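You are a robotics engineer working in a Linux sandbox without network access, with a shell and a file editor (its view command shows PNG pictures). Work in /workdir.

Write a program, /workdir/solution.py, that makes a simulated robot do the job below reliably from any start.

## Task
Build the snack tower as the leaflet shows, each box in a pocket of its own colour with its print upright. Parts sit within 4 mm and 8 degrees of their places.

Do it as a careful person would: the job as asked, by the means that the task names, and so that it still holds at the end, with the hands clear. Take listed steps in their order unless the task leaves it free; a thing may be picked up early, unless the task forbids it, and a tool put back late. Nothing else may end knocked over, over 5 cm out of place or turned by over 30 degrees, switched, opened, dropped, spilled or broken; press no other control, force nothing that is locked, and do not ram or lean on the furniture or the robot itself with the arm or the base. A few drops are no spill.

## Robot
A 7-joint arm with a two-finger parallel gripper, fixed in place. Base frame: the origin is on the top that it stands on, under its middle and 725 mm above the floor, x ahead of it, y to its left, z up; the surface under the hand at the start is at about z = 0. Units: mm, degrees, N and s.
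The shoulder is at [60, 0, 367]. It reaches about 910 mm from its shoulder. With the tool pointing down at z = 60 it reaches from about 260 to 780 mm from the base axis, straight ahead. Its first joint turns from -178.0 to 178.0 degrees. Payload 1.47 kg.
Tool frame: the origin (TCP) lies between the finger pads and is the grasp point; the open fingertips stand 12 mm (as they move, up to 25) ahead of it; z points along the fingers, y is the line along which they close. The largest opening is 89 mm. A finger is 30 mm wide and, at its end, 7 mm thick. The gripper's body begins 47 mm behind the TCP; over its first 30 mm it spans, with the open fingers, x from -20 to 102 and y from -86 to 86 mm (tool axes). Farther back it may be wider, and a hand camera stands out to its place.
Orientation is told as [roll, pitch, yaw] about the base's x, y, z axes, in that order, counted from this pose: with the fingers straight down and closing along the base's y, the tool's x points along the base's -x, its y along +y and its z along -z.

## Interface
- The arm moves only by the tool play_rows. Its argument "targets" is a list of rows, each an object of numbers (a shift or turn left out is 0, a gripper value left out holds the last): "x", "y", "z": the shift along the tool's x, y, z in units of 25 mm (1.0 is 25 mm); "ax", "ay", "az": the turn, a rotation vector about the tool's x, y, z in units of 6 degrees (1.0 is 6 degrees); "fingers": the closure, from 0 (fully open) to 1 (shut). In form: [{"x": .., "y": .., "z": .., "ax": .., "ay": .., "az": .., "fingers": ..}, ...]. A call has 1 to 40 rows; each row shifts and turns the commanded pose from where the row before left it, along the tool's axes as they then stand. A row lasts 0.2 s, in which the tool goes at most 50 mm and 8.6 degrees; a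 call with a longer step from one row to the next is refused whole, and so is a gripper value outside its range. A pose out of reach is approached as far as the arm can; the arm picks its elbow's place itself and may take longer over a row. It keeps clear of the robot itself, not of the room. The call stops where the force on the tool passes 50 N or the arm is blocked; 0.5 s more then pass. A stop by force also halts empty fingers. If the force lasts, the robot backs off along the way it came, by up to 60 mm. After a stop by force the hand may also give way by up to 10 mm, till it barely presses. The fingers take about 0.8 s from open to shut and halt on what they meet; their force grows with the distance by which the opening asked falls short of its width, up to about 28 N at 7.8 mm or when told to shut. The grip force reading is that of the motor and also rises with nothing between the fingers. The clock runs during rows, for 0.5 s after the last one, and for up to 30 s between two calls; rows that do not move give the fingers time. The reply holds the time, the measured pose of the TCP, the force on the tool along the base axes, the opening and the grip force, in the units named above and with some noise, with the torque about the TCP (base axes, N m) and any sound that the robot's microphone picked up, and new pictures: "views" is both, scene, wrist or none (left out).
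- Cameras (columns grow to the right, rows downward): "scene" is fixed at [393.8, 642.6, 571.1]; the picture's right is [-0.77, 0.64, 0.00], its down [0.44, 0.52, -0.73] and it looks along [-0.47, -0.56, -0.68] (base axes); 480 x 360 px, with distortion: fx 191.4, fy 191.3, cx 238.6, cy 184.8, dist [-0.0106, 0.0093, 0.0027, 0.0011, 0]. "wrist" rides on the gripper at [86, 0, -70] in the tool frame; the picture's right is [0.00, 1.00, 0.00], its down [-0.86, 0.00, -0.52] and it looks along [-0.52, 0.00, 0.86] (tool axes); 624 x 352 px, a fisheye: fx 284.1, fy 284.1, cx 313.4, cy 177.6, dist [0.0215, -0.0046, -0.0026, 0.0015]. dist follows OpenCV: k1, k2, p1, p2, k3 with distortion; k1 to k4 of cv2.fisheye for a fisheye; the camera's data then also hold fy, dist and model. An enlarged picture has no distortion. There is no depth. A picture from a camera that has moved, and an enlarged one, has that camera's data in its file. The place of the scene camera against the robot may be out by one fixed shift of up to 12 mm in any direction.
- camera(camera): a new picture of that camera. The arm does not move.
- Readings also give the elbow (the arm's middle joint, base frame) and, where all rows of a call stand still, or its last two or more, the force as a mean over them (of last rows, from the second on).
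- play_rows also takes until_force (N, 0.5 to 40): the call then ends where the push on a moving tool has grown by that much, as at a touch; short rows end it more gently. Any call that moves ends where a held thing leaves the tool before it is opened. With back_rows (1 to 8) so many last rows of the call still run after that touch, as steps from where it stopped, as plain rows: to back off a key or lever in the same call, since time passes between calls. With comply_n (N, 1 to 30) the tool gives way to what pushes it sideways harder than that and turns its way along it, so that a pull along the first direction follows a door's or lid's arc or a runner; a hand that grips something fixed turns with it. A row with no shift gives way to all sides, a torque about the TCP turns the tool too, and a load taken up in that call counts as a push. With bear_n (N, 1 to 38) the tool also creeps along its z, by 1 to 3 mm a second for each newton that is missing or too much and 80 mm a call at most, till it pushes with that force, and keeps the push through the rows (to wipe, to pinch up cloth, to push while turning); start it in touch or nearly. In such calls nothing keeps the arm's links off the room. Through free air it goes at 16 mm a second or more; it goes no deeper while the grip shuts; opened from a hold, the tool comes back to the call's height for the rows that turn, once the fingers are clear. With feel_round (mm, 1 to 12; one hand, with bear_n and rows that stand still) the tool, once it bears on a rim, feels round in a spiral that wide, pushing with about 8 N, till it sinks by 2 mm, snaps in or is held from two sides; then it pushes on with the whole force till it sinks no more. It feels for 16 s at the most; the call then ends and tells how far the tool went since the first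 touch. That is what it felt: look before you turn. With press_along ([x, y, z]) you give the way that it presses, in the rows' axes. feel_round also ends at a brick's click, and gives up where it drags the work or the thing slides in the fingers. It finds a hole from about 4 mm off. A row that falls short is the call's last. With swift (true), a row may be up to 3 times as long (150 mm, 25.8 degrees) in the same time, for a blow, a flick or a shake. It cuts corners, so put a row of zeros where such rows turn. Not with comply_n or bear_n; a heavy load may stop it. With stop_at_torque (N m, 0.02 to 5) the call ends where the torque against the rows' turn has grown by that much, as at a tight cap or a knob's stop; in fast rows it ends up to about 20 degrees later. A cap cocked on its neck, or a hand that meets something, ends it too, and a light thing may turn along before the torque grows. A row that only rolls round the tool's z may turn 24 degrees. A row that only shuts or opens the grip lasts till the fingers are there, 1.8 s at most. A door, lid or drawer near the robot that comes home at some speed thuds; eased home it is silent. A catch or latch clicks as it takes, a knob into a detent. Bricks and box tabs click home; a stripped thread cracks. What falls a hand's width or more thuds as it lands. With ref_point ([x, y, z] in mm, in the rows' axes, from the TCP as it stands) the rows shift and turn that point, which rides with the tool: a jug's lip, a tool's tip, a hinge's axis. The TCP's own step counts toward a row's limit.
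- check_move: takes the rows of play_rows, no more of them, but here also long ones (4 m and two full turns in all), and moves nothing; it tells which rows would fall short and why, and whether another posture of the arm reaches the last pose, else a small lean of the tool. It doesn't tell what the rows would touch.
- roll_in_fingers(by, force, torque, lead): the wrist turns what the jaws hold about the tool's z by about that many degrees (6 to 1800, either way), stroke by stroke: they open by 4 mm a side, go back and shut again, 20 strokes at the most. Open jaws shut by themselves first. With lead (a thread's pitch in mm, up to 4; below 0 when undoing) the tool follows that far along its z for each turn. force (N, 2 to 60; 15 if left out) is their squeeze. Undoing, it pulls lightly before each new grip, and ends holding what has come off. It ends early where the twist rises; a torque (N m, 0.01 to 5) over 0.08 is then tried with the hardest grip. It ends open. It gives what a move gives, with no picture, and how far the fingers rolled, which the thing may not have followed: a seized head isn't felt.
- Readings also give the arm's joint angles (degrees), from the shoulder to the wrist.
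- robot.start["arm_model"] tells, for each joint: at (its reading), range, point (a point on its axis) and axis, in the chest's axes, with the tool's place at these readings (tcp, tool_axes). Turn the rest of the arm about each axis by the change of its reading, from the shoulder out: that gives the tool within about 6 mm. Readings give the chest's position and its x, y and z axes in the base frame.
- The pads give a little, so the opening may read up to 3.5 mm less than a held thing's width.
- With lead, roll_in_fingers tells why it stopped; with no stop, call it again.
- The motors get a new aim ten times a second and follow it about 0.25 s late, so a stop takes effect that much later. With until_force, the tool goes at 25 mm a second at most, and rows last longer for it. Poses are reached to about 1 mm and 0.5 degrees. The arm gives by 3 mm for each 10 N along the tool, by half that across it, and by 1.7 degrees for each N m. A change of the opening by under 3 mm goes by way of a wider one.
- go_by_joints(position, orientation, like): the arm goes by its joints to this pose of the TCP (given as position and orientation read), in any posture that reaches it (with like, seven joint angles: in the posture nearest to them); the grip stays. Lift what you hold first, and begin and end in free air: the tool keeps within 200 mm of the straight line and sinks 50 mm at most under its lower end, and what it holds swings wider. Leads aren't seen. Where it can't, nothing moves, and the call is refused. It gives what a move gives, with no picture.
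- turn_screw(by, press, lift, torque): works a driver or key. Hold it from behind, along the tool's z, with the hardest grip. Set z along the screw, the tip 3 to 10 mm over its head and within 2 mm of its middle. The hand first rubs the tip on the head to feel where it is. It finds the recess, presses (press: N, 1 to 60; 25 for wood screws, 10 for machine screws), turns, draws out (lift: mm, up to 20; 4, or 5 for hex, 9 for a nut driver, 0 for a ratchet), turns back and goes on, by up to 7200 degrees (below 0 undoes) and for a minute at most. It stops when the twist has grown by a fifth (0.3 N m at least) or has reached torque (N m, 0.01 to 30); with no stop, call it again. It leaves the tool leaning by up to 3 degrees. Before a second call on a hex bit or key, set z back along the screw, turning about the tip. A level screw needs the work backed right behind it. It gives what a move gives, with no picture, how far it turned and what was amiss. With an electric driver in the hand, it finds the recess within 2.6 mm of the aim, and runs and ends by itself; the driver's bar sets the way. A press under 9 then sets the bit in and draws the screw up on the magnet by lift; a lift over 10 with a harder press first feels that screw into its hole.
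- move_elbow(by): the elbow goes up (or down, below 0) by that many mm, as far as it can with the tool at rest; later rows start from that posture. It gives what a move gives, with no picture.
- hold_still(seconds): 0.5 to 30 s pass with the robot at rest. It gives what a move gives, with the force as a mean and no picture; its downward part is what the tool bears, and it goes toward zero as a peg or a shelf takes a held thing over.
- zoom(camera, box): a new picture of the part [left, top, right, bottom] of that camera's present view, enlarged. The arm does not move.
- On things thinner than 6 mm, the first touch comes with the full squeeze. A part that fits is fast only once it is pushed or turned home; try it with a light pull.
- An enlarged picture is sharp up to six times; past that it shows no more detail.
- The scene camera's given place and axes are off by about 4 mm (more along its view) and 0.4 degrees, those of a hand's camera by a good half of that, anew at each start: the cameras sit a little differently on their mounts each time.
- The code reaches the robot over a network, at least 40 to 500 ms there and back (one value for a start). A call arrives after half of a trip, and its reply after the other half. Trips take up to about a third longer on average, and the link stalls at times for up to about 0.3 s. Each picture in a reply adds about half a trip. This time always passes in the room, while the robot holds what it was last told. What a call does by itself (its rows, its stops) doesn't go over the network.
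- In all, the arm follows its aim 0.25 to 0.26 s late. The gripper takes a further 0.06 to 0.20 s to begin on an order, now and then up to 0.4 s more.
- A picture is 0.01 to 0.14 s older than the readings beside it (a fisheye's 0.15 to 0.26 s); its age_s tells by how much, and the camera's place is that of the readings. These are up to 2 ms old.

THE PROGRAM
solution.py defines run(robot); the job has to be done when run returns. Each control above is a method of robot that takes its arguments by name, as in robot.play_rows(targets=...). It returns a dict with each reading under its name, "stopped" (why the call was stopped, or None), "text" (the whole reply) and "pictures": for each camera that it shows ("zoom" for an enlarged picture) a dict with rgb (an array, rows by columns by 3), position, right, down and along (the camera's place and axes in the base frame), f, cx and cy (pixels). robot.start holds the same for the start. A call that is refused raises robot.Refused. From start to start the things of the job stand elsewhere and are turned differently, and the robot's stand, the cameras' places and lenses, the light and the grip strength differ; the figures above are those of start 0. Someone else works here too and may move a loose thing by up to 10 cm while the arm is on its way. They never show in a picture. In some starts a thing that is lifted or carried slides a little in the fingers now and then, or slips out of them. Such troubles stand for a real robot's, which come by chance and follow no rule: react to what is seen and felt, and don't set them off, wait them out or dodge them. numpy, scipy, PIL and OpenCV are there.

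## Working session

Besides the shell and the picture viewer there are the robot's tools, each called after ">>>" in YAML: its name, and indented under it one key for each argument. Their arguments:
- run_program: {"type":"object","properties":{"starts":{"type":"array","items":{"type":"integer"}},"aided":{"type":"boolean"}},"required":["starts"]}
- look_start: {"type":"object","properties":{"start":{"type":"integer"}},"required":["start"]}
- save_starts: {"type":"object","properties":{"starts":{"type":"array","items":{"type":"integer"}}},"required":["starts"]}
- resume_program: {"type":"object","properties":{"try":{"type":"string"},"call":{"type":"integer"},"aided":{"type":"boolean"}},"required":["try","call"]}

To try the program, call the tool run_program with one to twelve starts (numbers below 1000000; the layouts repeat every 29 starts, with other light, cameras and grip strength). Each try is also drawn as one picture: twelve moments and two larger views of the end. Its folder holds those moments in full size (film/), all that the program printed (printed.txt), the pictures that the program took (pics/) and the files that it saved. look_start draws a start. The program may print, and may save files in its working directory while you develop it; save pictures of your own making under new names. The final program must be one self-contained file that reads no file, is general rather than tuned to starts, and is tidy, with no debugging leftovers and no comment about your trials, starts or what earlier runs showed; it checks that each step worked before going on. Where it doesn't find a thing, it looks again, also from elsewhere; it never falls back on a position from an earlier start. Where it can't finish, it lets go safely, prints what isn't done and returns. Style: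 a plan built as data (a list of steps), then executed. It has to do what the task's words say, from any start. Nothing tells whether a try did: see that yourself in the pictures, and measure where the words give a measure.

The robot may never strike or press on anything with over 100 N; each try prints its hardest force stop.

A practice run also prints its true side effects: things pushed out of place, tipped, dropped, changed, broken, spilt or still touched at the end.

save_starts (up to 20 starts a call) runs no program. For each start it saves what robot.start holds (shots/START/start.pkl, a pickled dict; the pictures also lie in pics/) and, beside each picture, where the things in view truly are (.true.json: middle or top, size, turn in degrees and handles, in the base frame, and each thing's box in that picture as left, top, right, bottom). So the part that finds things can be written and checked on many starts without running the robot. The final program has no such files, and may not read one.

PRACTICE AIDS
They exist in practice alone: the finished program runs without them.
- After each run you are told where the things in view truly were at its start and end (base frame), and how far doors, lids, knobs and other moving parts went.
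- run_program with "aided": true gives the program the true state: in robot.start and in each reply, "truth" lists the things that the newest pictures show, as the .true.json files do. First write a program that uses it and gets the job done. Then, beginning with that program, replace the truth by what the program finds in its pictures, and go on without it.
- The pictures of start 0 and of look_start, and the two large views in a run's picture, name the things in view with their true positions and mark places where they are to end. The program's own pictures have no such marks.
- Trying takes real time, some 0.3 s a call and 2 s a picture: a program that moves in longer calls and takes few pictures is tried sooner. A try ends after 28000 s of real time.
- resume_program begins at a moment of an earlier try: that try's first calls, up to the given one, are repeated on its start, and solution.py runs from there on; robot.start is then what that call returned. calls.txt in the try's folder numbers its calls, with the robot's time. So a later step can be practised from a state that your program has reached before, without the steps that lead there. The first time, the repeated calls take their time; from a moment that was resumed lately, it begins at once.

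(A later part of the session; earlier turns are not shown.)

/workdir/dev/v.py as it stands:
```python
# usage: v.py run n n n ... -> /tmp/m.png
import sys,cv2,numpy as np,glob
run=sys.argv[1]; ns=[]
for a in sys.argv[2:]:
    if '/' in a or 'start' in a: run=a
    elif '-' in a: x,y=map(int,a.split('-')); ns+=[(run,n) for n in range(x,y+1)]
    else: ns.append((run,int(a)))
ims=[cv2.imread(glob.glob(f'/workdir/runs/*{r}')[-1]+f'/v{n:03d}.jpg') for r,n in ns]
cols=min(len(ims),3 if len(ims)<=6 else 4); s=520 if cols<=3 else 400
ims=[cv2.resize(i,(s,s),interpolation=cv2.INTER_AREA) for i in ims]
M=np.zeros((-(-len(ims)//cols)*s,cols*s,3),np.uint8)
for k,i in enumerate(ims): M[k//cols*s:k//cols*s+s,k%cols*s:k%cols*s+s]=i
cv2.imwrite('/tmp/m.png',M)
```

View /tmp/m.png

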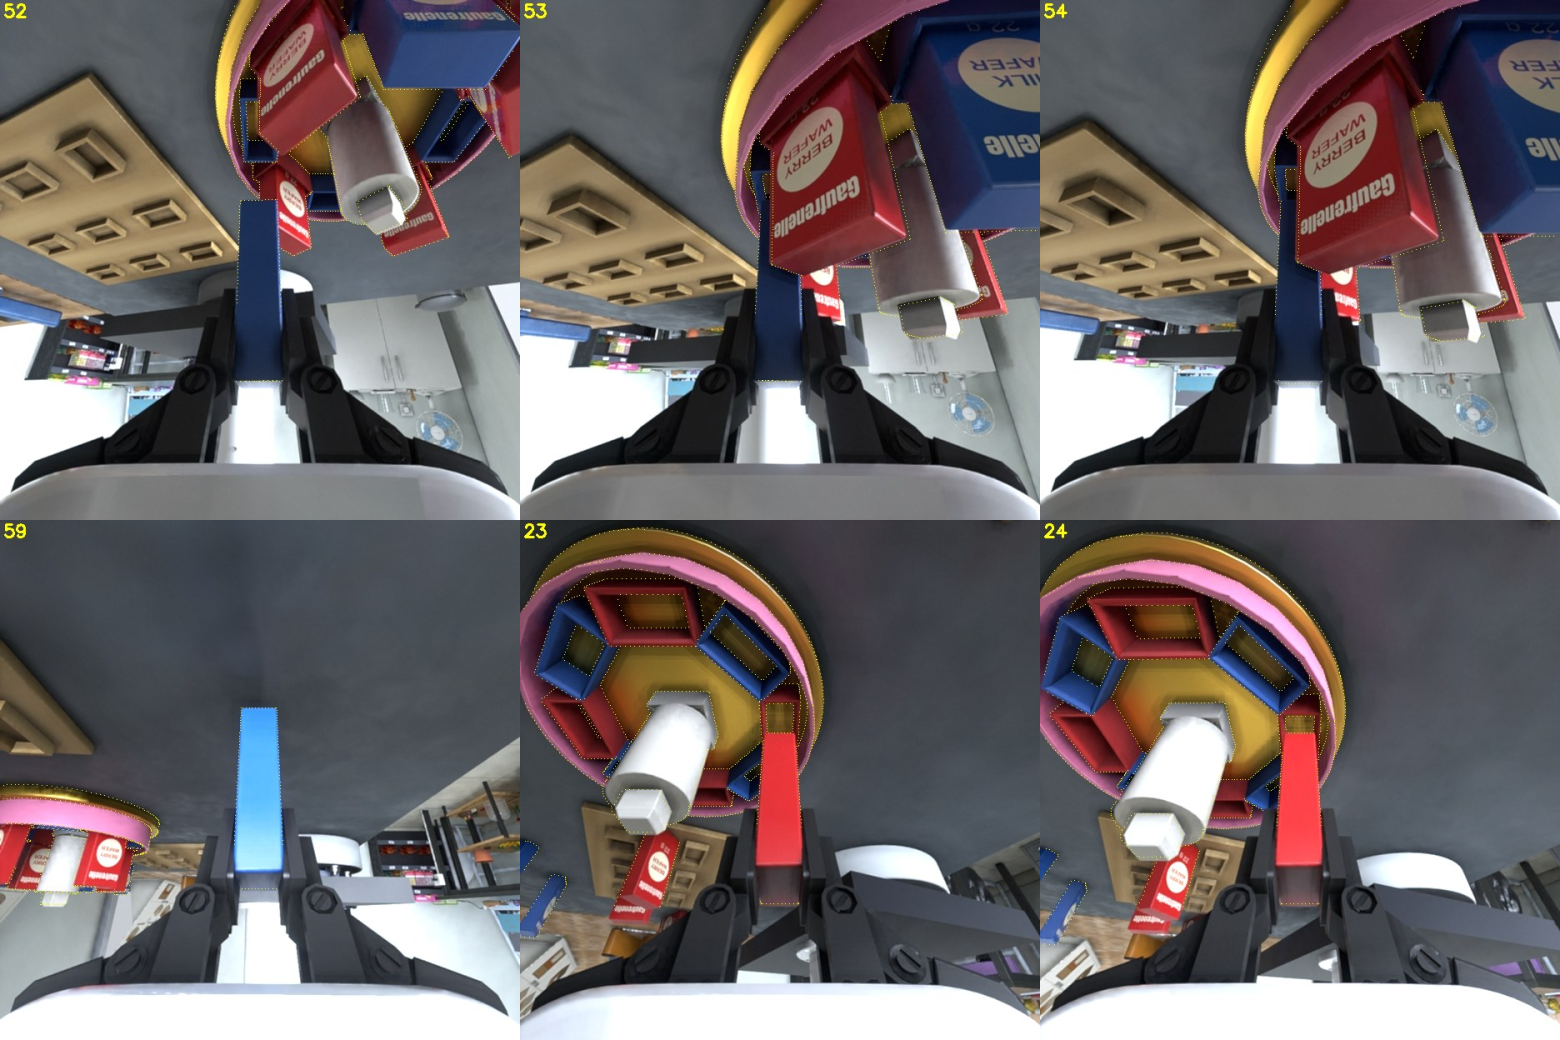

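```bash
cd /workdir; grep -v 'track tower' runs/009_start12/log.txt | sed 's/the force on the tool changed by as much as was asked; the commanded pose now lies[a-z ]*//' | cut -c1-150 | grep -v '  print\|  hold \[\(1.0\|0.9\)' | head -210
```

```text
[44s v11] discover leaflet leafle[591.0, 178.0, 132.0]t0 [0.58, 417478.74, 0.71] 1.4s
[44s v11] discover tower base tower [260.0, 181.0, 19.0]t0 [0.58, 31256.68, 0.45] 1.8s
[64s v15] lens [-1.83, -0.54, -6.3] [0.17, 0.05, -0.22] [1.0, 1.0, 1.0] [0.77, 4140.0] table [300.0, 160.0] 0.0
[64s v15] discover upper tier upper [441.0, -207.0, 38.0]t0L [0.62, 15770.84, 0.41] 2.5s
[64s v15] discover wafer board wafer [298.0, 494.0, 10.0]t0 [0.9, 321338.9, 0.85] 4.2s
[64s v15] discover mint board mint b[310.0, -162.0, 10.0]t0 [0.95, 310482.48, 0.93] 2.9s
[64s v15] discover red wafer box red wa[485.0, 432.0, 9.0]t90 [0.73, 9702.3, 0.96] 4.3s
[64s v15] discover red wafer box red wa[221.0, 623.0, 48.0]t0 [0.9, 6325.49, 0.96] 3.8s
[64s v15] discover red wafer box red wa[491.0, 630.0, 9.0]t90 [0.94, 12558.91, 0.99] 3.9s
[64s v15] discover red wafer box red wa[458.0, 398.0, 40.0]t0 [0.79, 3321.43, 0.91] 4.2s
[64s v15] discover blue wafer box blue w[262.0, 324.0, 40.0]t0 [0.85, 13427.07, 0.93] 4.2s
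[64s v15] discover blue wafer box blue w[155.0, 675.0, 40.0]t0 [0.95, 4962.97, 0.99] 3.9s
[64s v15] discover blue wafer box blue w[352.0, 454.0, 48.0]t0 [0.75, 5285.42, 0.78] 4.0s
[64s v15] discover blue wafer box blue w[254.0, 539.0, 48.0]t0 [0.73, 4197.09, 0.56] 3.7s
[64s v15] discover green mint box green [424.0, 34.0, 28.0]t0 [0.89, 4959.42, 0.89] 3.4s
[64s v15] discover green mint box green [144.0, -299.0, 9.0]t90 [0.9, 5250.02, 0.99] 3.3s
[64s v15] discover green mint box green [145.0, -196.0, 9.0]t90 [0.65, 6943.13, 0.98] 3.4s
[64s v15] discover green mint box green [272.0, -104.0, 36.0]t0 [0.59, 3052.7, 0.44] 3.5s
[64s v15] discover flower topper flower[326.0, 29.0, 35.0]t0 [0.8, 12912.21, 0.66] 5.1s
[64s v15] discover centre post centre[394.0, 324.0, 50.0]t0 [0.8, 16145.19, 0.81] 5.7s
[97s v16] forget centre[394.0, 324.0, 50.0]t0
[97s v16] TROUBLE the centre post isn't where it was
[107s v19] discover centre post centre[393.0, 324.0, 50.0]t0 [0.8, 5347.1, 0.67] 1.5s
[113s v20]   track centre[393.0, 325.0, 50.0]t0 True [0.8, 94.0] moved [0.3, 0.4]  ERR[0.3, -0.0, -0.0] tilt0.0/0 yaw-1.0
[113s v20] PLAN centre[393.0, 325.0, 50.0]t0 cost 0.3 w42 lean 15/15 to [260.0, 181.0, 12.0] t0 0.2s
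[117s v21]   track centre[394.0, 325.0, 50.0]t0 True [0.91, 91.0] moved [1.0, 0.1]  ERR[1.3, -0.1, -0.0] tilt0.0/0 yaw-0.9
[130s v22]   hold [0.75, 72.0] d [0.1, 0.1, 0.3] [0.1, -0.6, -0.3] w 41.6  ERR[0.8, -0.0, 0.4] tilt0.6/0 yaw0.0
[133s v23]   hold [0.84, 70.0] d [-0.5, 0.3, -0.2] [-0.0, 0.0, -0.1] w 41.6  ERR[1.4, 0.1, 0.3] tilt0.2/0 yaw-0.2
[137s v23]   STOP play_rows stopped in row 12: [-0.4, 0.2, -0.2] [261.3, 184.3, 88.1]
[140s v23]   lower short 0.0 off [-0.6, -0.1] F [-0.4, 0.2, -0.2]
[143s v24]   track centre[261.0, 183.0, 62.0]t1 True [0.96, 71.0] moved [1.8, 1.4]  ERR[2.1, 0.9, 0.4] tilt0.7/0 yaw-1.3
[147s v25]   track red wa[221.0, 622.0, 48.0]t0 True [1.0, 70.0] moved [0.5, 0.4]  ERR[0.3, -0.9, -0.0] tilt0.0/0 yaw0.0
[147s v25] PLAN red wa[221.0, 622.0, 48.0]t0 cost 0.6 w18 lean 0/0 to [329.0, 182.0, 12.0] t0 0.2s
[156s v26]   track red wa[221.0, 623.0, 48.0]t0 True [1.0, 90.0] moved [0.8, 1.1]  ERR[-0.2, -0.2, -0.0] tilt0.0/0 yaw1.1
[179s v28]   STOP play_rows stopped in row 16: [0.0, 0.5, -0.7] [327.9, 181.2, 89.0]
[184s v28]   lower short 0.4 off [0.4, 0.7] F [0.0, 0.5, -0.7]
[186s v29]   track red wa[326.0, 182.0, 53.0]t4 True [0.85, 67.0] moved [4.1, 3.5]  ERR[-1.9, -1.5, 0.5] tilt3.5/0 yaw-0.4
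[190s v30]   track red wa[458.0, 397.0, 40.0]t0 True [1.0, 53.0] moved [0.5, 0.2]  ERR[1.2, -1.5, -0.0] tilt0.0/0 yaw-0.1
[190s v30] PLAN red wa[458.0, 397.0, 40.0]t0 cost 0.4 w18 lean 15/15 to [260.0, 113.0, 12.0] t0 0.1s
[197s v31]   track red wa[458.0, 398.0, 40.0]t0 True [0.98, 83.0] moved [0.7, 0.4]  ERR[0.7, -1.0, -0.0] tilt0.0/0 yaw-0.5
[216s v33]   STOP play_rows stopped in row 16: [0.5, 0.4, 0.7] [264.5, 114.6, 88.4]
[220s v33]   lower short 0.1 off [-0.2, 0.1] F [0.5, 0.4, 0.7]
[223s v34]   track red wa[260.0, 112.0, 53.0]t2 True [0.78, 64.0] moved [3.2, 1.9]  ERR[1.3, -1.9, 0.5] tilt2.0/0 yaw0.7
[226s v35]   track red wa[485.0, 432.0, 9.0]t90 True [1.0, 82.0] moved [0.2, 0.0]  ERR[0.5, 0.1, 0.0] tilt90.0/90 yaw-0.3
[226s v35] PLAN red wa[485.0, 432.0, 9.0]t90 cost 11.3 w40 lean 0/0 to [38.0, 512.0, 9.0] t90 0.1s
[232s v36]   track red wa[485.0, 432.0, 9.0]t90 True [0.98, 82.0] moved [0.4, 0.1]  ERR[0.0, 0.0, 0.0] tilt90.0/90 yaw-0.3
[251s v38]   STOP play_rows stopped in row 5: [0.1, -0.3, 0.5] [38.7, 472.9, 38.3]
[253s v38]   lower short 0.3 off [-0.2, 0.8] F [0.1, -0.3, 0.5]
[258s v39]   track red wa[40.0, 472.0, 7.0]t88L True [0.98, 80.0] moved [0.1, 0.0]  ERR[0.9, -2.0, -2.0] tilt87.7/90 yaw0.0
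[260s v40]   track red wa[40.0, 472.0, 7.0]t88L True [0.99, 80.0] moved [0.3, 0.2]  ERR[0.7, -2.2, -2.1] tilt87.8/90 yaw0.0
[260s v40] PLAN red wa[40.0, 472.0, 7.0]t88L cost 11.5 w40 lean 2/0 to [64.0, 504.0, 9.0] t90 0.2s
[264s v41]   track red wa[39.0, 472.0, 8.0]t90L True [0.97, 70.0] moved [3.0, 2.4]  ERR[0.4, -1.7, -0.9] tilt90.2/90 yaw0.2
[276s v42]   hold [0.82, 76.0] d [1.7, 0.8, 0.5] [-0.0, 0.2, -0.3] w 39.4  ERR[0.5, -0.1, -0.9] tilt90.0/90 yaw-0.4
[279s v43]   hold [0.82, 76.0] d [0.5, -0.2, -0.5] [-0.2, 0.1, 0.1] w 39.4  ERR[0.7, 0.0, -0.8] tilt90.0/90 yaw-0.4
[283s v43]   STOP play_rows stopped in row 6: [-0.2, 0.5, 0.6] [23.0, 450.8, 33.1]
[285s v43]   lower short -0.4 off [0.8, 0.2] F [-0.2, 0.5, 0.6]
[290s v44]   track red wa[40.0, 472.0, 9.0]t90 True [0.98, 54.0] moved [0.0, 0.0]  ERR[1.0, -0.2, 0.0] tilt90.0/90 yaw0.1
[290s v44] PLAN red wa[40.0, 472.0, 9.0]t90 cost 11.3 w40 lean 0/0 to [12.0, 502.0, 9.0] t90 0.2s
[297s v45]   track red wa[39.0, 471.0, 9.0]t90 True [1.0, 82.0] moved [0.9, 0.0]  ERR[0.2, -0.5, -0.0] tilt90.0/90 yaw0.1
[308s v45]   STOP go_by_joints the held thing left the tool; the commanded pose is now the measured one [-0.2, -0.8, 0.2] [39.1, 471.7, 62.7]
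[313s v45] TROUBLE the held thing left the tool; the commanded pose is now the measured one
[314s v45] forget red wa[39.0, 471.0, 69.0]t90
[325s v48] discover red wafer box red wa[39.0, 469.0, 9.0]t90 [0.83, 6701.89, 0.99] 1.2s
[331s v49]   track red wa[491.0, 630.0, 9.0]t90 True [0.98, 55.0] moved [0.0, 0.1]  ERR[1.2, 0.3, 0.0] tilt90.0/90 yaw0.8
[331s v49] PLAN red wa[491.0, 630.0, 9.0]t90 cost 13.8 w40 lean 15/15 to [431.0, 303.0, 9.0] t90 0.1s
[337s v50]   track red wa[490.0, 630.0, 9.0]t90 True [1.0, 82.0] moved [0.9, 0.3]  ERR[0.5, -0.1, 0.0] tilt90.0/90 yaw0.5
[357s v52]   STOP play_rows stopped in row 6: [0.7, -0.5, 0.5] [422.5, 271.4, 33.2]
[359s v52]   lower short -0.7 off [-0.0, 0.2] F [0.7, -0.5, 0.5]
[363s v53]   track red wa[422.0, 265.0, 9.0]t90 True [0.98, 56.0] moved [0.0, 0.0]  ERR[0.8, -0.2, 0.0] tilt90.0/90 yaw-0.1
[363s v53] PLAN red wa[422.0, 265.0, 9.0]t90 cost 10.8 w40 lean 15/75 to [352.0, -395.0, 0.0] t0 0.2s
[369s v54]   track red wa[421.0, 264.0, 9.0]t90 True [1.0, 82.0] moved [0.8, 0.0]  ERR[0.2, -0.6, 0.0] tilt90.0/90 yaw-0.1
[392s v56]   STOP play_rows stopped in row 5: [0.0, -0.1, 1.0] [373.9, -383.0, 64.7]
[394s v56]   lower short -1.1 off [0.4, 0.1] F [0.0, -0.1, 1.0]
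[401s v57]   track red wa[338.0, -398.0, 33.0]t0L True [0.93, 75.0] moved [0.1, 0.1]  ERR[-13.6, -2.9, -6.7] tilt0.5/0 yaw-0.6
[403s v58]   track red wa[340.0, -398.0, 34.0]t0L True [0.95, 74.0] moved [0.7, 0.3]  ERR[-12.1, -2.6, -6.3] tilt0.2/0 yaw-0.1
[403s v58] PLAN red wa[340.0, -398.0, 34.0]t0L cost 1.0 w18 lean 30/30 to [260.0, 250.0, 12.0] t0 0.1s
[409s v59]   track red wa[340.0, -398.0, 34.0]t0L False [0.05, 40.0] moved [0.0, 0.0]  ERR[-12.1, -2.6, -6.3] tilt0.2/0 yaw-0.1
[409s v59] forget red wa[340.0, -398.0, 34.0]t0L
[409s v59] TROUBLE the red wafer box isn't where it was
[422s v62] discover red wafer box red wa[353.0, -396.0, 40.0]t0 [0.91, 3942.1, 0.85] 1.1s
[427s v63]   track red wa[353.0, -395.0, 40.0]t0 True [0.99, 78.0] moved [0.5, 0.2]  ERR[1.4, -0.3, -0.0] tilt0.0/0 yaw0.3
[427s v63] PLAN red wa[353.0, -395.0, 40.0]t0 cost 1.0 w18 lean 15/15 to [192.0, 182.0, 12.0] t0 0.1s
[432s v64]   track red wa[353.0, -395.0, 40.0]t0 True [1.0, 90.0] moved [0.6, 0.3]  ERR[0.9, -0.1, -0.0] tilt0.0/0 yaw0.5
[461s v66]   STOP play_rows stopped in row 16: [0.7, 0.4, 0.6] [191.6, 187.7, 87.3]
[465s v66]   lower short 0.9 off [-0.1, 0.0] F [0.7, 0.4, 0.6]
[468s v67]   track red wa[193.0, 182.0, 53.0]t1 True [0.95, 51.0] moved [1.2, 0.8]  ERR[0.7, 0.1, 0.5] tilt0.5/0 yaw-0.5
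[471s v68]   track red wa[39.0, 470.0, 9.0]t90 True [1.0, 52.0] moved [0.1, 0.0]  ERR[1.2, -0.4, -0.0] tilt90.0/90 yaw0.5
[471s v68] PLAN red wa[39.0, 470.0, 9.0]t90 cost 5.8 w40 lean 45/45 to [260.0, 250.0, 12.0] t0 0.1s
[477s v69]   track red wa[39.0, 470.0, 9.0]t90 True [1.0, 84.0] moved [0.4, 0.0]  ERR[0.7, -0.3, -0.0] tilt90.0/90 yaw0.5
[501s v71]   STOP play_rows stopped in row 5: [0.1, 0.2, 0.1] [259.2, 271.9, 95.6]
[503s v71]   lower short 22.2 off [0.3, 0.7] F [0.1, 0.2, 0.1]
[508s v72]   STOP play_rows stopped in row 16: [0.1, -1.2, 0.9] [258.1, 272.0, 73.3]
[512s v72]   lower short 0.3 off [-0.0, -1.3] F [0.1, -1.2, 0.9]
[515s v73]   track red wa[259.0, 253.0, 50.0]t1 True [1.0, 33.0] moved [3.4, 1.4]  ERR[0.5, 1.6, -2.3] tilt1.3/0 yaw-0.1
[520s v74]   track blue w[156.0, 675.0, 40.0]t0 True [1.0, 76.0] moved [0.6, 0.5]  ERR[0.7, -1.4, -0.0] tilt0.0/0 yaw0.4
[520s v74] PLAN blue w[156.0, 675.0, 40.0]t0 cost 0.5 w18 lean 15/15 to [309.0, 135.0, 12.0] t0 0.2s
[528s v75]   track blue w[155.0, 675.0, 40.0]t0 True [1.0, 90.0] moved [1.1, 0.5]  ERR[-0.1, -0.6, -0.0] tilt0.0/0 yaw0.9
[542s v76]   hold [0.88, 56.0] d [0.3, 0.2, 1.8] [0.3, -0.5, 0.2] w 17.4  ERR[0.4, -0.1, -2.0] tilt0.6/0 yaw-1.2
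[547s v77]   hold [0.84, 38.0] d [-0.0, 0.1, -1.9] [-0.1, 0.7, 0.5] w 17.4  ERR[1.0, 0.6, -0.0] tilt0.7/1 yaw-1.5
[550s v77]   STOP play_rows stopped in row 16: [-0.4, 0.8, -0.2] [310.8, 136.5, 82.5]
[554s v77]   lower short -0.2 off [-0.1, -0.7] F [-0.4, 0.8, -0.2]
[557s v78]   track blue w[309.0, 133.0, 52.0]t1 True [0.98, 50.0] moved [1.8, 1.1]  ERR[1.7, 0.1, 0.4] tilt0.7/0 yaw-0.3
[560s v79]   track blue w[353.0, 454.0, 48.0]t0 True [0.82, 74.0] moved [0.9, 1.3]  ERR[1.2, -0.2, -0.0] tilt0.0/0 yaw-0.8
[560s v79] PLAN blue w[353.0, 454.0, 48.0]t0 cost 0.5 w18 lean 0/0 to [308.0, 230.0, 12.0] t0 0.2s
[566s v80]   track blue w[352.0, 454.0, 48.0]t0 True [0.98, 90.0] moved [1.0, 0.8]  ERR[0.4, 0.2, -0.0] tilt0.0/0 yaw0.0
[589s v82]   STOP play_rows stopped in row 16: [-1.2, 0.6, 0.5] [307.4, 230.0, 91.3]
[593s v82]   lower short -0.0 off [-0.8, -0.3] F [-1.2, 0.6, 0.5]
[596s v83]   track blue w[308.0, 229.0, 52.0]t0 True [1.0, 39.0] moved [0.4, 0.3]  ERR[0.4, -0.9, 0.2] tilt0.2/0 yaw-0.3
[599s v84]   track blue w[255.0, 538.0, 48.0]t0 True [0.99, 80.0] moved [0.8, 0.1]  ERR[1.0, -0.9, -0.0] tilt0.0/0 yaw-0.1
[599s v84] PLAN blue w[255.0, 538.0, 48.0]t0 cost 0.3 w18 lean 15/15 to [212.0, 230.0, 12.0] t0 0.2s
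[604s v85]   track blue w[254.0, 539.0, 48.0]t0 True [0.98, 90.0] moved [1.0, 0.1]  ERR[0.3, -0.2, -0.0] tilt0.0/0 yaw0.1
[617s v86]   hold [0.89, 64.0] d [1.5, -0.1, 0.3] [-0.2, -0.8, -0.4] w 17.5  ERR[1.4, -0.3, -0.9] tilt0.9/0 yaw0.1
[622s v87]   hold [0.88, 47.0] d [-0.7, 0.0, -1.0] [0.3, 1.0, -0.4] w 17.5  ERR[0.8, 0.2, 0.7] tilt0.9/1 yaw0.4
[626s v87]   STOP play_rows stopped in row 16: [0.9, 0.5, 0.3] [215.0, 234.1, 88.3]
[630s v87]   lower short 0.5 off [0.1, 0.0] F [0.9, 0.5, 0.3]
[633s v88]   track blue w[212.0, 230.0, 52.0]t1 True [1.0, 44.0] moved [1.0, 1.0]  ERR[0.0, 0.5, 0.1] tilt1.0/0 yaw0.7
[636s v89]   track blue w[262.0, 323.0, 40.0]t0 True [1.0, 71.0] moved [0.8, 1.1]  ERR[1.0, -1.5, -0.0] tilt0.0/0 yaw-1.6
[636s v89] PLAN blue w[262.0, 323.0, 40.0]t0 cost 1.7 w18 lean 30/30 to [212.0, 134.0, 12.0] t0 0.2s
[640s v90]   track blue w[261.0, 324.0, 40.0]t0 True [0.75, 76.0] moved [1.1, 1.0]  ERR[-0.1, -1.1, -0.0] tilt0.0/0 yaw-0.5
[654s v91] TROUBLE the hand has no room, as the part lies in it
[665s v93]   STOP play_rows stopped in row 5: [-0.3, 0.7, 1.0] [38.7, 450.4, 71.0]
[666s v93]   lower short -0.4 off [0.2, 0.2] F [-0.3, 0.7, 1.0]
[671s v94]   track blue w[41.0, 437.0, 40.0]t0 True [1.0, 74.0] moved [0.0, 0.0]  ERR[0.8, 0.1, -0.0] tilt0.0/0 yaw1.1
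[671s v94] PLAN blue w[41.0, 437.0, 40.0]t0 cost 1.6 w18 lean 30/30 to [212.0, 133.0, 12.0] t0 0.2s
[675s v95]   track blue w[40.0, 437.0, 40.0]t0 True [0.99, 90.0] moved [1.1, 1.4]  ERR[-0.3, -0.3, -0.0] tilt0.0/0 yaw-0.3
[690s v96] TROUBLE the hand has no room, as the part lies in it
[700s v98]   STOP play_rows stopped in row 5: [0.6, -0.1, -0.1] [38.1, 449.8, 71.6]
[702s v98]   lower short 0.1 off [-0.7, -1.1] F [0.6, -0.1, -0.1]
[706s v99]   track blue w[40.0, 436.0, 40.0]t0 True [0.99, 74.0] moved [0.0, 0.0]  ERR[0.8, -0.3, -0.0] tilt0.0/0 yaw0.1
[706s v99] PLAN blue w[40.0, 436.0, 40.0]t0 cost 1.7 w18 lean 30/30 to [212.0, 133.0, 12.0] t0 0.2s
[710s v100]   track blue w[39.0, 436.0, 40.0]t0 True [1.0, 90.0] moved [0.8, 0.9]  ERR[0.0, -0.4, -0.0] tilt0.0/0 yaw-0.8
[718s v100]   STOP go_by_joints the held thing left the tool; the commanded pose is now the measured one [0.0, 1.1, 0.0] [269.7, 239.6, 223.6]
[720s v100] TROUBLE the held thing left the tool; the commanded pose is now the measured one
[721s v100] forget blue w[265.0, 241.0, 223.0]t4
[732s v103] discover blue wafer box blue w[74.0, 429.0, 39.0]t0L [0.88, 2653.28, 0.9] 1.0s
[738s v104]   track blue w[75.0, 429.0, 40.0]t0 True [1.0, 76.0] moved [0.6, 0.9]  ERR[1.2, 0.1, 0.0] tilt0.0/0 yaw-0.9
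[738s v104] PLAN blue w[75.0, 429.0, 40.0]t0 cost 1.7 w18 lean 30/30 to [212.0, 133.0, 12.0] t0 0.2s
[744s v105]   track blue w[75.0, 429.0, 40.0]t0 True [0.97, 90.0] moved [0.4, 0.2]  ERR[0.9, -0.0, 0.0] tilt0.0/0 yaw-0.7
[756s v106] TROUBLE the hand has no room, as the part lies in it
[769s v108]   STOP play_rows stopped in row 5: [-0.8, -0.2, 0.0] [38.2, 451.1, 69.5]
[771s v108]   lower short -0.4 off [-0.1, 1.0] F [-0.8, -0.2, 0.0]
[776s v109]   track blue w[40.0, 438.0, 40.0]t0 True [1.0, 74.0] moved [0.0, 0.0]  ERR[1.1, -0.1, -0.0] tilt0.0/0 yaw0.4
[776s v109] PLAN blue w[40.0, 438.0, 40.0]t0 cost 1.6 w18 lean 30/30 to [212.0, 134.0, 12.0] t0 0.2s
[779s v110]   track blue w[39.0, 438.0, 40.0]t0 True [1.0, 90.0] moved [0.8, 1.2]  ERR[0.3, -0.1, -0.0] tilt0.0/0 yaw-0.8
[794s v111] TROUBLE the hand has no room, as the part lies in it
[806s v113]   STOP play_rows stopped in row 6: [-0.1, 0.5, 1.0] [37.9, 449.5, 69.6]
[808s v113]   lower short -0.5 off [-0.7, -0.3] F [-0.1, 0.5, 1.0]
[813s v114]   track blue w[40.0, 437.0, 40.0]t0 True [1.0, 74.0] moved [0.0, 0.0]  ERR[1.1, 0.4, -0.0] tilt0.0/0 yaw0.4
[813s v114] PLAN blue w[40.0, 437.0, 40.0]t0 cost 1.6 w18 lean 30/30 to [212.0, 133.0, 12.0] t0 0.2s
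[816s v115]   track blue w[39.0, 437.0, 40.0]t0 True [0.99, 90.0] moved [1.1, 1.2]  ERR[0.3, -0.3, -0.0] tilt0.0/0 yaw-0.8
[837s v118]   hold [0.88, 31.0] d [-0.4, 0.2, -0.1] [0.5, 0.4, 0.3] w 17.8  ERR[0.8, -0.9, 0.4] tilt0.3/1 yaw-1.9
[842s v118]   STOP play_rows stopped in row 16: [0.5, 0.8, 1.0] [216.2, 129.0, 85.6]
[846s v118]   lower short 1.1 off [0.3, -0.5] F [0.5, 0.8, 1.0]
[848s v119]   track blue w[212.0, 133.0, 52.0]t1 True [0.98, 48.0] moved [1.8, 2.2]  ERR[1.4, -1.3, 0.0] tilt1.4/0 yaw-0.3
[852s v120]   track upper [441.0, -206.0, 37.0]t0 True [0.94, 308.0] moved [0.3, 0.0]  ERR[1.0, -0.3, 0.1] tilt0.0/0 yaw0.2
[852s v120] PLAN upper [441.0, -206.0, 37.0]t0 cost 0.3 w40 lean 15/14 to [261.0, 181.0, 96.0] t1 0.2s
[856s v121]   track upper [442.0, -206.0, 37.0]t0 True [0.91, 364.0] moved [0.6, 0.1]  ERR[1.6, -0.4, 0.1] tilt0.0/0 yaw0.3
[870s v122]   track centre[261.0, 182.0, 62.0]t1 None [0.0, 0.0] moved [0.0, 0.0]  ERR[1.8, 0.4, 0.4] tilt0.8/0 yaw-1.3
[873s v123]   track centre[261.0, 182.0, 62.0]t1 None [0.0, 0.0] moved [0.0, 0.0]  ERR[2.1, 0.4, 0.4] tilt0.8/0 yaw-1.3
[874s v123]   STOP play_rows stopped in row 11: [-0.8, 0.5, 0.4] [263.4, 182.8, 151.1]
[878s v123]   lower short -0.3 off [0.4, 0.1] F [-0.8, 0.5, 0.4]
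[880s v124]   track centre[261.0, 182.0, 62.0]t1 None [0.0, 0.0] moved [0.0, 0.0]  ERR[1.9, 0.4, 0.4] tilt0.8/0 yaw-0.3
[880s v124]   track upper [261.0, 182.0, 125.0]t0 True [0.96, 366.0] moved [0.4, 1.1]  ERR[0.7, 0.2, 0.0] tilt0.3/0 yaw-0.2
[885s v125]   track green [271.0, -104.0, 36.0]t0 True [0.97, 92.0] moved [0.3, 0.2]  ERR[0.4, -0.8, 0.0] tilt0.0/0 yaw-0.3
[885s v125] PLAN green [271.0, -104.0, 36.0]t0 cost 1.1 w18 lean 15/15 to [259.0, 131.0, 104.0] t0 0.2s
[893s v126]   track green [272.0, -103.0, 36.0]t0 True [1.0, 45.0] moved [1.1, 1.2]  ERR[0.5, 0.3, 0.0] tilt0.0/0 yaw0.9
[905s v127]   track upper [260.0, 182.0, 125.0]t0 True [0.95, 323.0] moved [0.6, 1.3]  ERR[-0.4, 0.0, 0.4] tilt0.1/0 yaw-0.3
[908s v128]   track upper [260.0, 182.0, 125.0]t0 True [0.96, 313.0] moved [0.1, 0.5]  ERR[-0.5, 0.4, 0.4] tilt0.1/0 yaw-0.3
[915s v128]   lower short -0.8 off [-0.1, -0.5] F [-0.5, 0.4, 0.7]
[918s v129]   track upper [259.0, 182.0, 125.0]t0 True [0.93, 348.0] moved [0.2, 0.8]  ERR[-0.6, 0.1, 0.3] tilt0.1/0 yaw-0.1
[918s v129]   track green [259.0, 131.0, 132.0]t0 True [0.98, 42.0] moved [0.2, 0.9]  ERR[-0.3, -0.7, 0.4] tilt0.3/0 yaw0.5
[922s v130]   track green [424.0, 35.0, 28.0]t0 True [0.99, 85.0] moved [0.3, 1.2]  ERR[0.9, -0.5, 0.0] tilt0.0/0 yaw-0.2
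[922s v130] PLAN green [424.0, 35.0, 28.0]t0 cost 0.6 w18 lean 0/0 to [311.0, 181.0, 104.0] t0 0.2s
[932s v131]   track green [423.0, 35.0, 28.0]t0 True [1.0, 101.0] moved [0.9, 0.5]  ERR[0.1, -0.4, 0.0] tilt0.0/0 yaw0.2
[944s v132]   track upper [260.0, 182.0, 125.0]t0 True [0.92, 320.0] moved [0.2, 0.7]  ERR[0.0, -0.3, 0.1] tilt0.0/0 yaw-0.2
[947s v133]   track upper [260.0, 182.0, 125.0]t0 True [0.91, 298.0] moved [0.0, 0.1]  ERR[-0.1, -0.3, 0.2] tilt0.0/0 yaw-0.1
[954s v133]   lower short -0.5 off [0.5, -1.8] F [0.3, 0.2, 0.2]
[957s v134]   track upper [260.0, 182.0, 125.0]t0 True [0.87, 316.0] moved [0.2, 0.2]  ERR[0.0, -0.4, 0.1] tilt0.1/0 yaw-0.3
[957s v134]   track green [311.0, 180.0, 132.0]t1 True [0.91, 46.0] moved [0.5, 1.7]  ERR[-0.1, -1.0, 0.1] tilt0.7/0 yaw-1.7
[960s v135]   track green [143.0, -297.0, 9.0]t90 True [0.98, 66.0] moved [0.4, 0.9]  ERR[0.4, -0.2, 0.0] tilt90.0/90 yaw-0.1
[960s v135] PLAN green [143.0, -297.0, 9.0]t90 cost 5.3 w36 lean 15/75 to [261.0, 233.0, 104.0] t0 0.1s
[970s v136]   track green [144.0, -297.0, 9.0]t90 True [1.0, 110.0] moved [0.4, 0.0]  ERR[0.8, -0.3, 0.0] tilt90.0/90 yaw-0.1
[987s v137]   track upper [260.0, 183.0, 124.0]t0 True [0.88, 174.0] moved [2.0, 0.5]  ERR[0.5, 1.3, -0.7] tilt0.5/0 yaw-0.3
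[990s v138]   track upper [261.0, 182.0, 124.0]t1 True [0.83, 112.0] moved [1.6, 0.7]  ERR[1.2, -0.3, -1.3] tilt1.0/0 yaw-0.3
[994s v138]   STOP play_rows stopped in row 13: [0.2, 0.4, 1.3] [262.7, 261.7, 149.7]
[998s v138]   lower short 1.0 off [0.4, 1.2] F [0.2, 0.4, 1.3]
[1000s v139]   track upper [260.0, 182.0, 124.0]t1 True [0.86, 92.0] moved [1.9, 0.4]  ERR[0.4, 0.1, -1.0] tilt0.6/0 yaw-0.6
[1000s v139]   track green [262.0, 233.0, 132.0]t1 True [1.0, 52.0] moved [0.4, 0.2]  ERR[0.5, -1.0, -0.2] tilt1.0/0 yaw-0.6
[1005s v140]   track green [145.0, -195.0, 8.0]t90L True [0.98, 63.0] moved [0.3, 1.0]  ERR[-0.5, -1.1, -1.2] tilt90.4/90 yaw-0.6
[1008s v141]   track green [144.0, -195.0, 8.0]t90L True [0.98, 63.0] moved [0.6, 0.6]  ERR[-0.6, -0.9, -1.0] tilt89.5/90 yaw-0.7
[1008s v141] PLAN green [144.0, -195.0, 8.0]t90L cost 10.7 w36 lean 45/45 to [283.0, -395.0, 0.0] t0 0.4s
[1016s v142]   track green [145.0, -194.0, 9.0]t90L True [1.0, 92.0] moved [1.7, 0.5]  ERR[0.3, -0.4, 0.2] tilt89.7/90 yaw-0.1
[1030s v143]   hold [0.83, 60.0] d [-0.2, -0.5, 1.2] [0.0, 0.4, -0.5] w 35.6  ERR[-1.2, -0.9, -0.7] tilt0.3/0 yaw0.3
[1033s v144]   hold [0.8, 59.0] d [0.1, 0.3, -0.2] [-0.1, -0.6, 0.1] w 35.6  ERR[-0.6, -1.5, -1.1] tilt0.7/0 yaw-0.2
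[1036s v144]   STOP play_rows stopped in row 5: [0.3, 1.0, 0.9] [301.4, -383.5, 49.4]
[1038s v144]   lower short -0.9 off [-0.3, -0.1] F [0.3, 1.0, 0.9]
[1042s v145]   track green [268.0, -397.0, 20.0]t2L True [0.91, 78.0] moved [0.3, 0.1]  ERR[-14.7, -3.3, -8.4] tilt1.5/0 yaw-2.1
[1044s v146]   track green [269.0, -397.0, 20.0]t1L True [0.9, 79.0] moved [0.6, 0.4]  ERR[-13.6, -2.8, -7.8] tilt0.8/0 yaw-1.1
[1044s v146] PLAN green [269.0, -397.0, 20.0]t1L cost 1.3 w36 lean 16/15 to [209.0, 184.0, 103.0] t1 0.1s
[1048s v147]   track green [275.0, -399.0, 19.0]t3L True [0.47, 88.0] moved [4.6, 2.2]  ERR[-8.4, -4.5, -8.9] tilt2.8/0 yaw-1.8
[1048s v147] TROUBLE the green mint box has shifted
[1050s v148]   track green [284.0, -394.0, 28.0]t0 True [0.99, 85.0] moved [0.0, 0.0]  ERR[0.8, -0.5, -0.0] tilt0.0/0 yaw0.4
[1050s v148] PLAN green [284.0, -394.0, 28.0]t0 cost 1.3 w36 lean 15/15 to [209.0, 184.0, 103.0] t1 0.1s
[1057s v149]   track green [283.0, -395.0, 28.0]t0 True [1.0, 36.0] moved [0.6, 0.7]  ERR[0.2, -0.6, -0.0] tilt0.0/0 yaw-0.3
[1070s v149]   STOP go_by_joints the held thing left the tool; the commanded pose is now the measured one [-0.2, -2.1, -0.2] [434.2, -83.8, 195.7]
[1074s v149] TROUBLE the held thing left the tool; the commanded pose is now the measured one
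[1075s v149] forget green [436.0, -83.0, 202.0]t8
[1086s v152] discover green mint box green [412.0, -172.0, 17.0]t90 [0.64, 3115.5, 0.9] 1.0s
[1094s v153]   track green [412.0, -171.0, 17.0]t90 True [0.65, 66.0] moved [0.2, 0.2]  ERR[1.3, 0.2, -0.0] tilt90.0/90 yaw-0.2
[1094s v153] PLAN green [412.0, -171.0, 17.0]t90 cost 10.1 w36 lean 45/45 to [561.0, -152.0, 0.0] t0 0.2s
```

```bash
cd /workdir; grep -n -i -B4 -A2 'refus\|no way' runs/009_start0/calls.txt | head -40 | cut -c1-260; sed -n 330,345p runs/009_start0/calls.txt | cut -c1-260; ls runs/009_start0 | grep -v '^[pv][0-9]'
```

```text
330 475.4 s play_rows
331 476.2 s play_rows
332 477.0 s play_rows
333 477.8 s play_rows
334 481.8 s play_rows
335 483.0 s play_rows
336 484.7 s play_rows
337 485.3 s zoom
338 488.0 s go_by_joints
339 489.8 s go_by_joints
340 490.4 s zoom
341 493.5 s play_rows
342 495.8 s go_by_joints
343 496.4 s zoom
344 497.4 s play_rows
345 500.4 s play_rows
calls.txt
end.pkl
film
film.png
log.txt
pics
printed.txt
solution.py
```

```bash
cd /workdir; python3 dev/v.py 009_start12 16 39 57 145 91 153; grep -n 'print' runs/009_start12/log.txt | awk '{printf "%s %s | ", $2,$4}'; tail -22 runs/009_start12/log.txt | cut -c1-160
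```

```text
v25] 0.132 | v30] 0.261 | v35] 0.23 | v39] 0.172 | v40] 0.19 | v44] 0.321 | v49] 0.269 | v53] 0.308 | v57] 0.192 | v58] 0.207 | v63] 0.31 | v68] 0.273 | v74] 0.371 | v79] 0.203 | v84] 0.201 | v89] 0.358 | v94] 0.401 | v99] 0.406 | v104] 0.355 | v109] 0.407 | v114] 0.403 | v125] 0.209 | v130] 0.454 | v135] -0.332 | v140] -0.297 | v141] 0.31 | v145] 0.292 | v146] 0.384 | v148] 0.414 | v153] 0.049 | v158] 0.349 | v163] 0.347 | v168] 0.343 | v173] 0.353 | v178] 0.351 | v183] 0.35 | v188] 0.354 | v193] 0.346 | v198] 0.345 | v203] 0.351 | v204] 0.366 | v209] 0.344 | [1296s v198] PLAN green [413.0, -172.0, 17.0]t90 cost 10.1 w36 lean 45/45 to [561.0, -152.0, 0.0] t0 0.2s
[1302s v199]   track green [413.0, -172.0, 17.0]t90 False [0.35, 51.0] moved [0.0, 0.0]  ERR[1.5, -0.7, -0.1] tilt90.0/90 yaw0.0
[1302s v199] forget green [413.0, -172.0, 17.0]t90
[1302s v199] TROUBLE the green mint box isn't where it was
[1312s v202] discover green mint box green [412.0, -171.0, 16.0]t93L [0.8, 2848.41, 0.79] 0.9s
[1316s v203]   track green [412.0, -171.0, 16.0]t90L True [0.99, 82.0] moved [0.0, 0.5]  ERR[0.6, -0.2, -0.6] tilt90.1/90 yaw0.1
[1316s v203]   print 0.351
[1318s v204]   track green [412.0, -172.0, 17.0]t90 True [0.99, 82.0] moved [0.1, 0.0]  ERR[1.2, -0.5, -0.1] tilt90.0/90 yaw0.1
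[1318s v204]   print 0.366
[1318s v204] PLAN green [412.0, -172.0, 17.0]t90 cost 10.1 w36 lean 45/45 to [561.0, -152.0, 0.0] t0 0.2s
[1324s v205]   track green [412.0, -172.0, 17.0]t90 False [0.35, 52.0] moved [0.0, 0.0]  ERR[1.2, -0.5, -0.1] tilt90.0/90 yaw0.1
[1324s v205] forget green [412.0, -172.0, 17.0]t90
[1324s v205] TROUBLE the green mint box isn't where it was
[1334s v208] discover green mint box green [412.0, -171.0, 17.0]t90 [0.64, 3170.2, 0.88] 0.9s
[1338s v209]   track green [413.0, -172.0, 17.0]t90 True [0.99, 82.0] moved [0.4, 0.0]  ERR[1.5, -0.6, -0.1] tilt90.0/90 yaw0.1
[1338s v209]   print 0.344
[1338s v209] PLAN green [413.0, -172.0, 17.0]t90 cost 10.1 w36 lean 45/45 to [561.0, -152.0, 0.0] t0 0.2s
[1344s v210]   track green [413.0, -172.0, 17.0]t90 False [0.36, 50.0] moved [0.0, 0.0]  ERR[1.5, -0.6, -0.1] tilt90.0/90 yaw0.1
[1344s v210] forget green [413.0, -172.0, 17.0]t90
[1344s v210] TROUBLE the green mint box isn't where it was
[1355s v213] discover green mint box green [412.0, -171.0, 17.0]t90 [0.65, 3089.2, 0.87] 1.0s
[1355s v213] END real 2177 cpu 171
```

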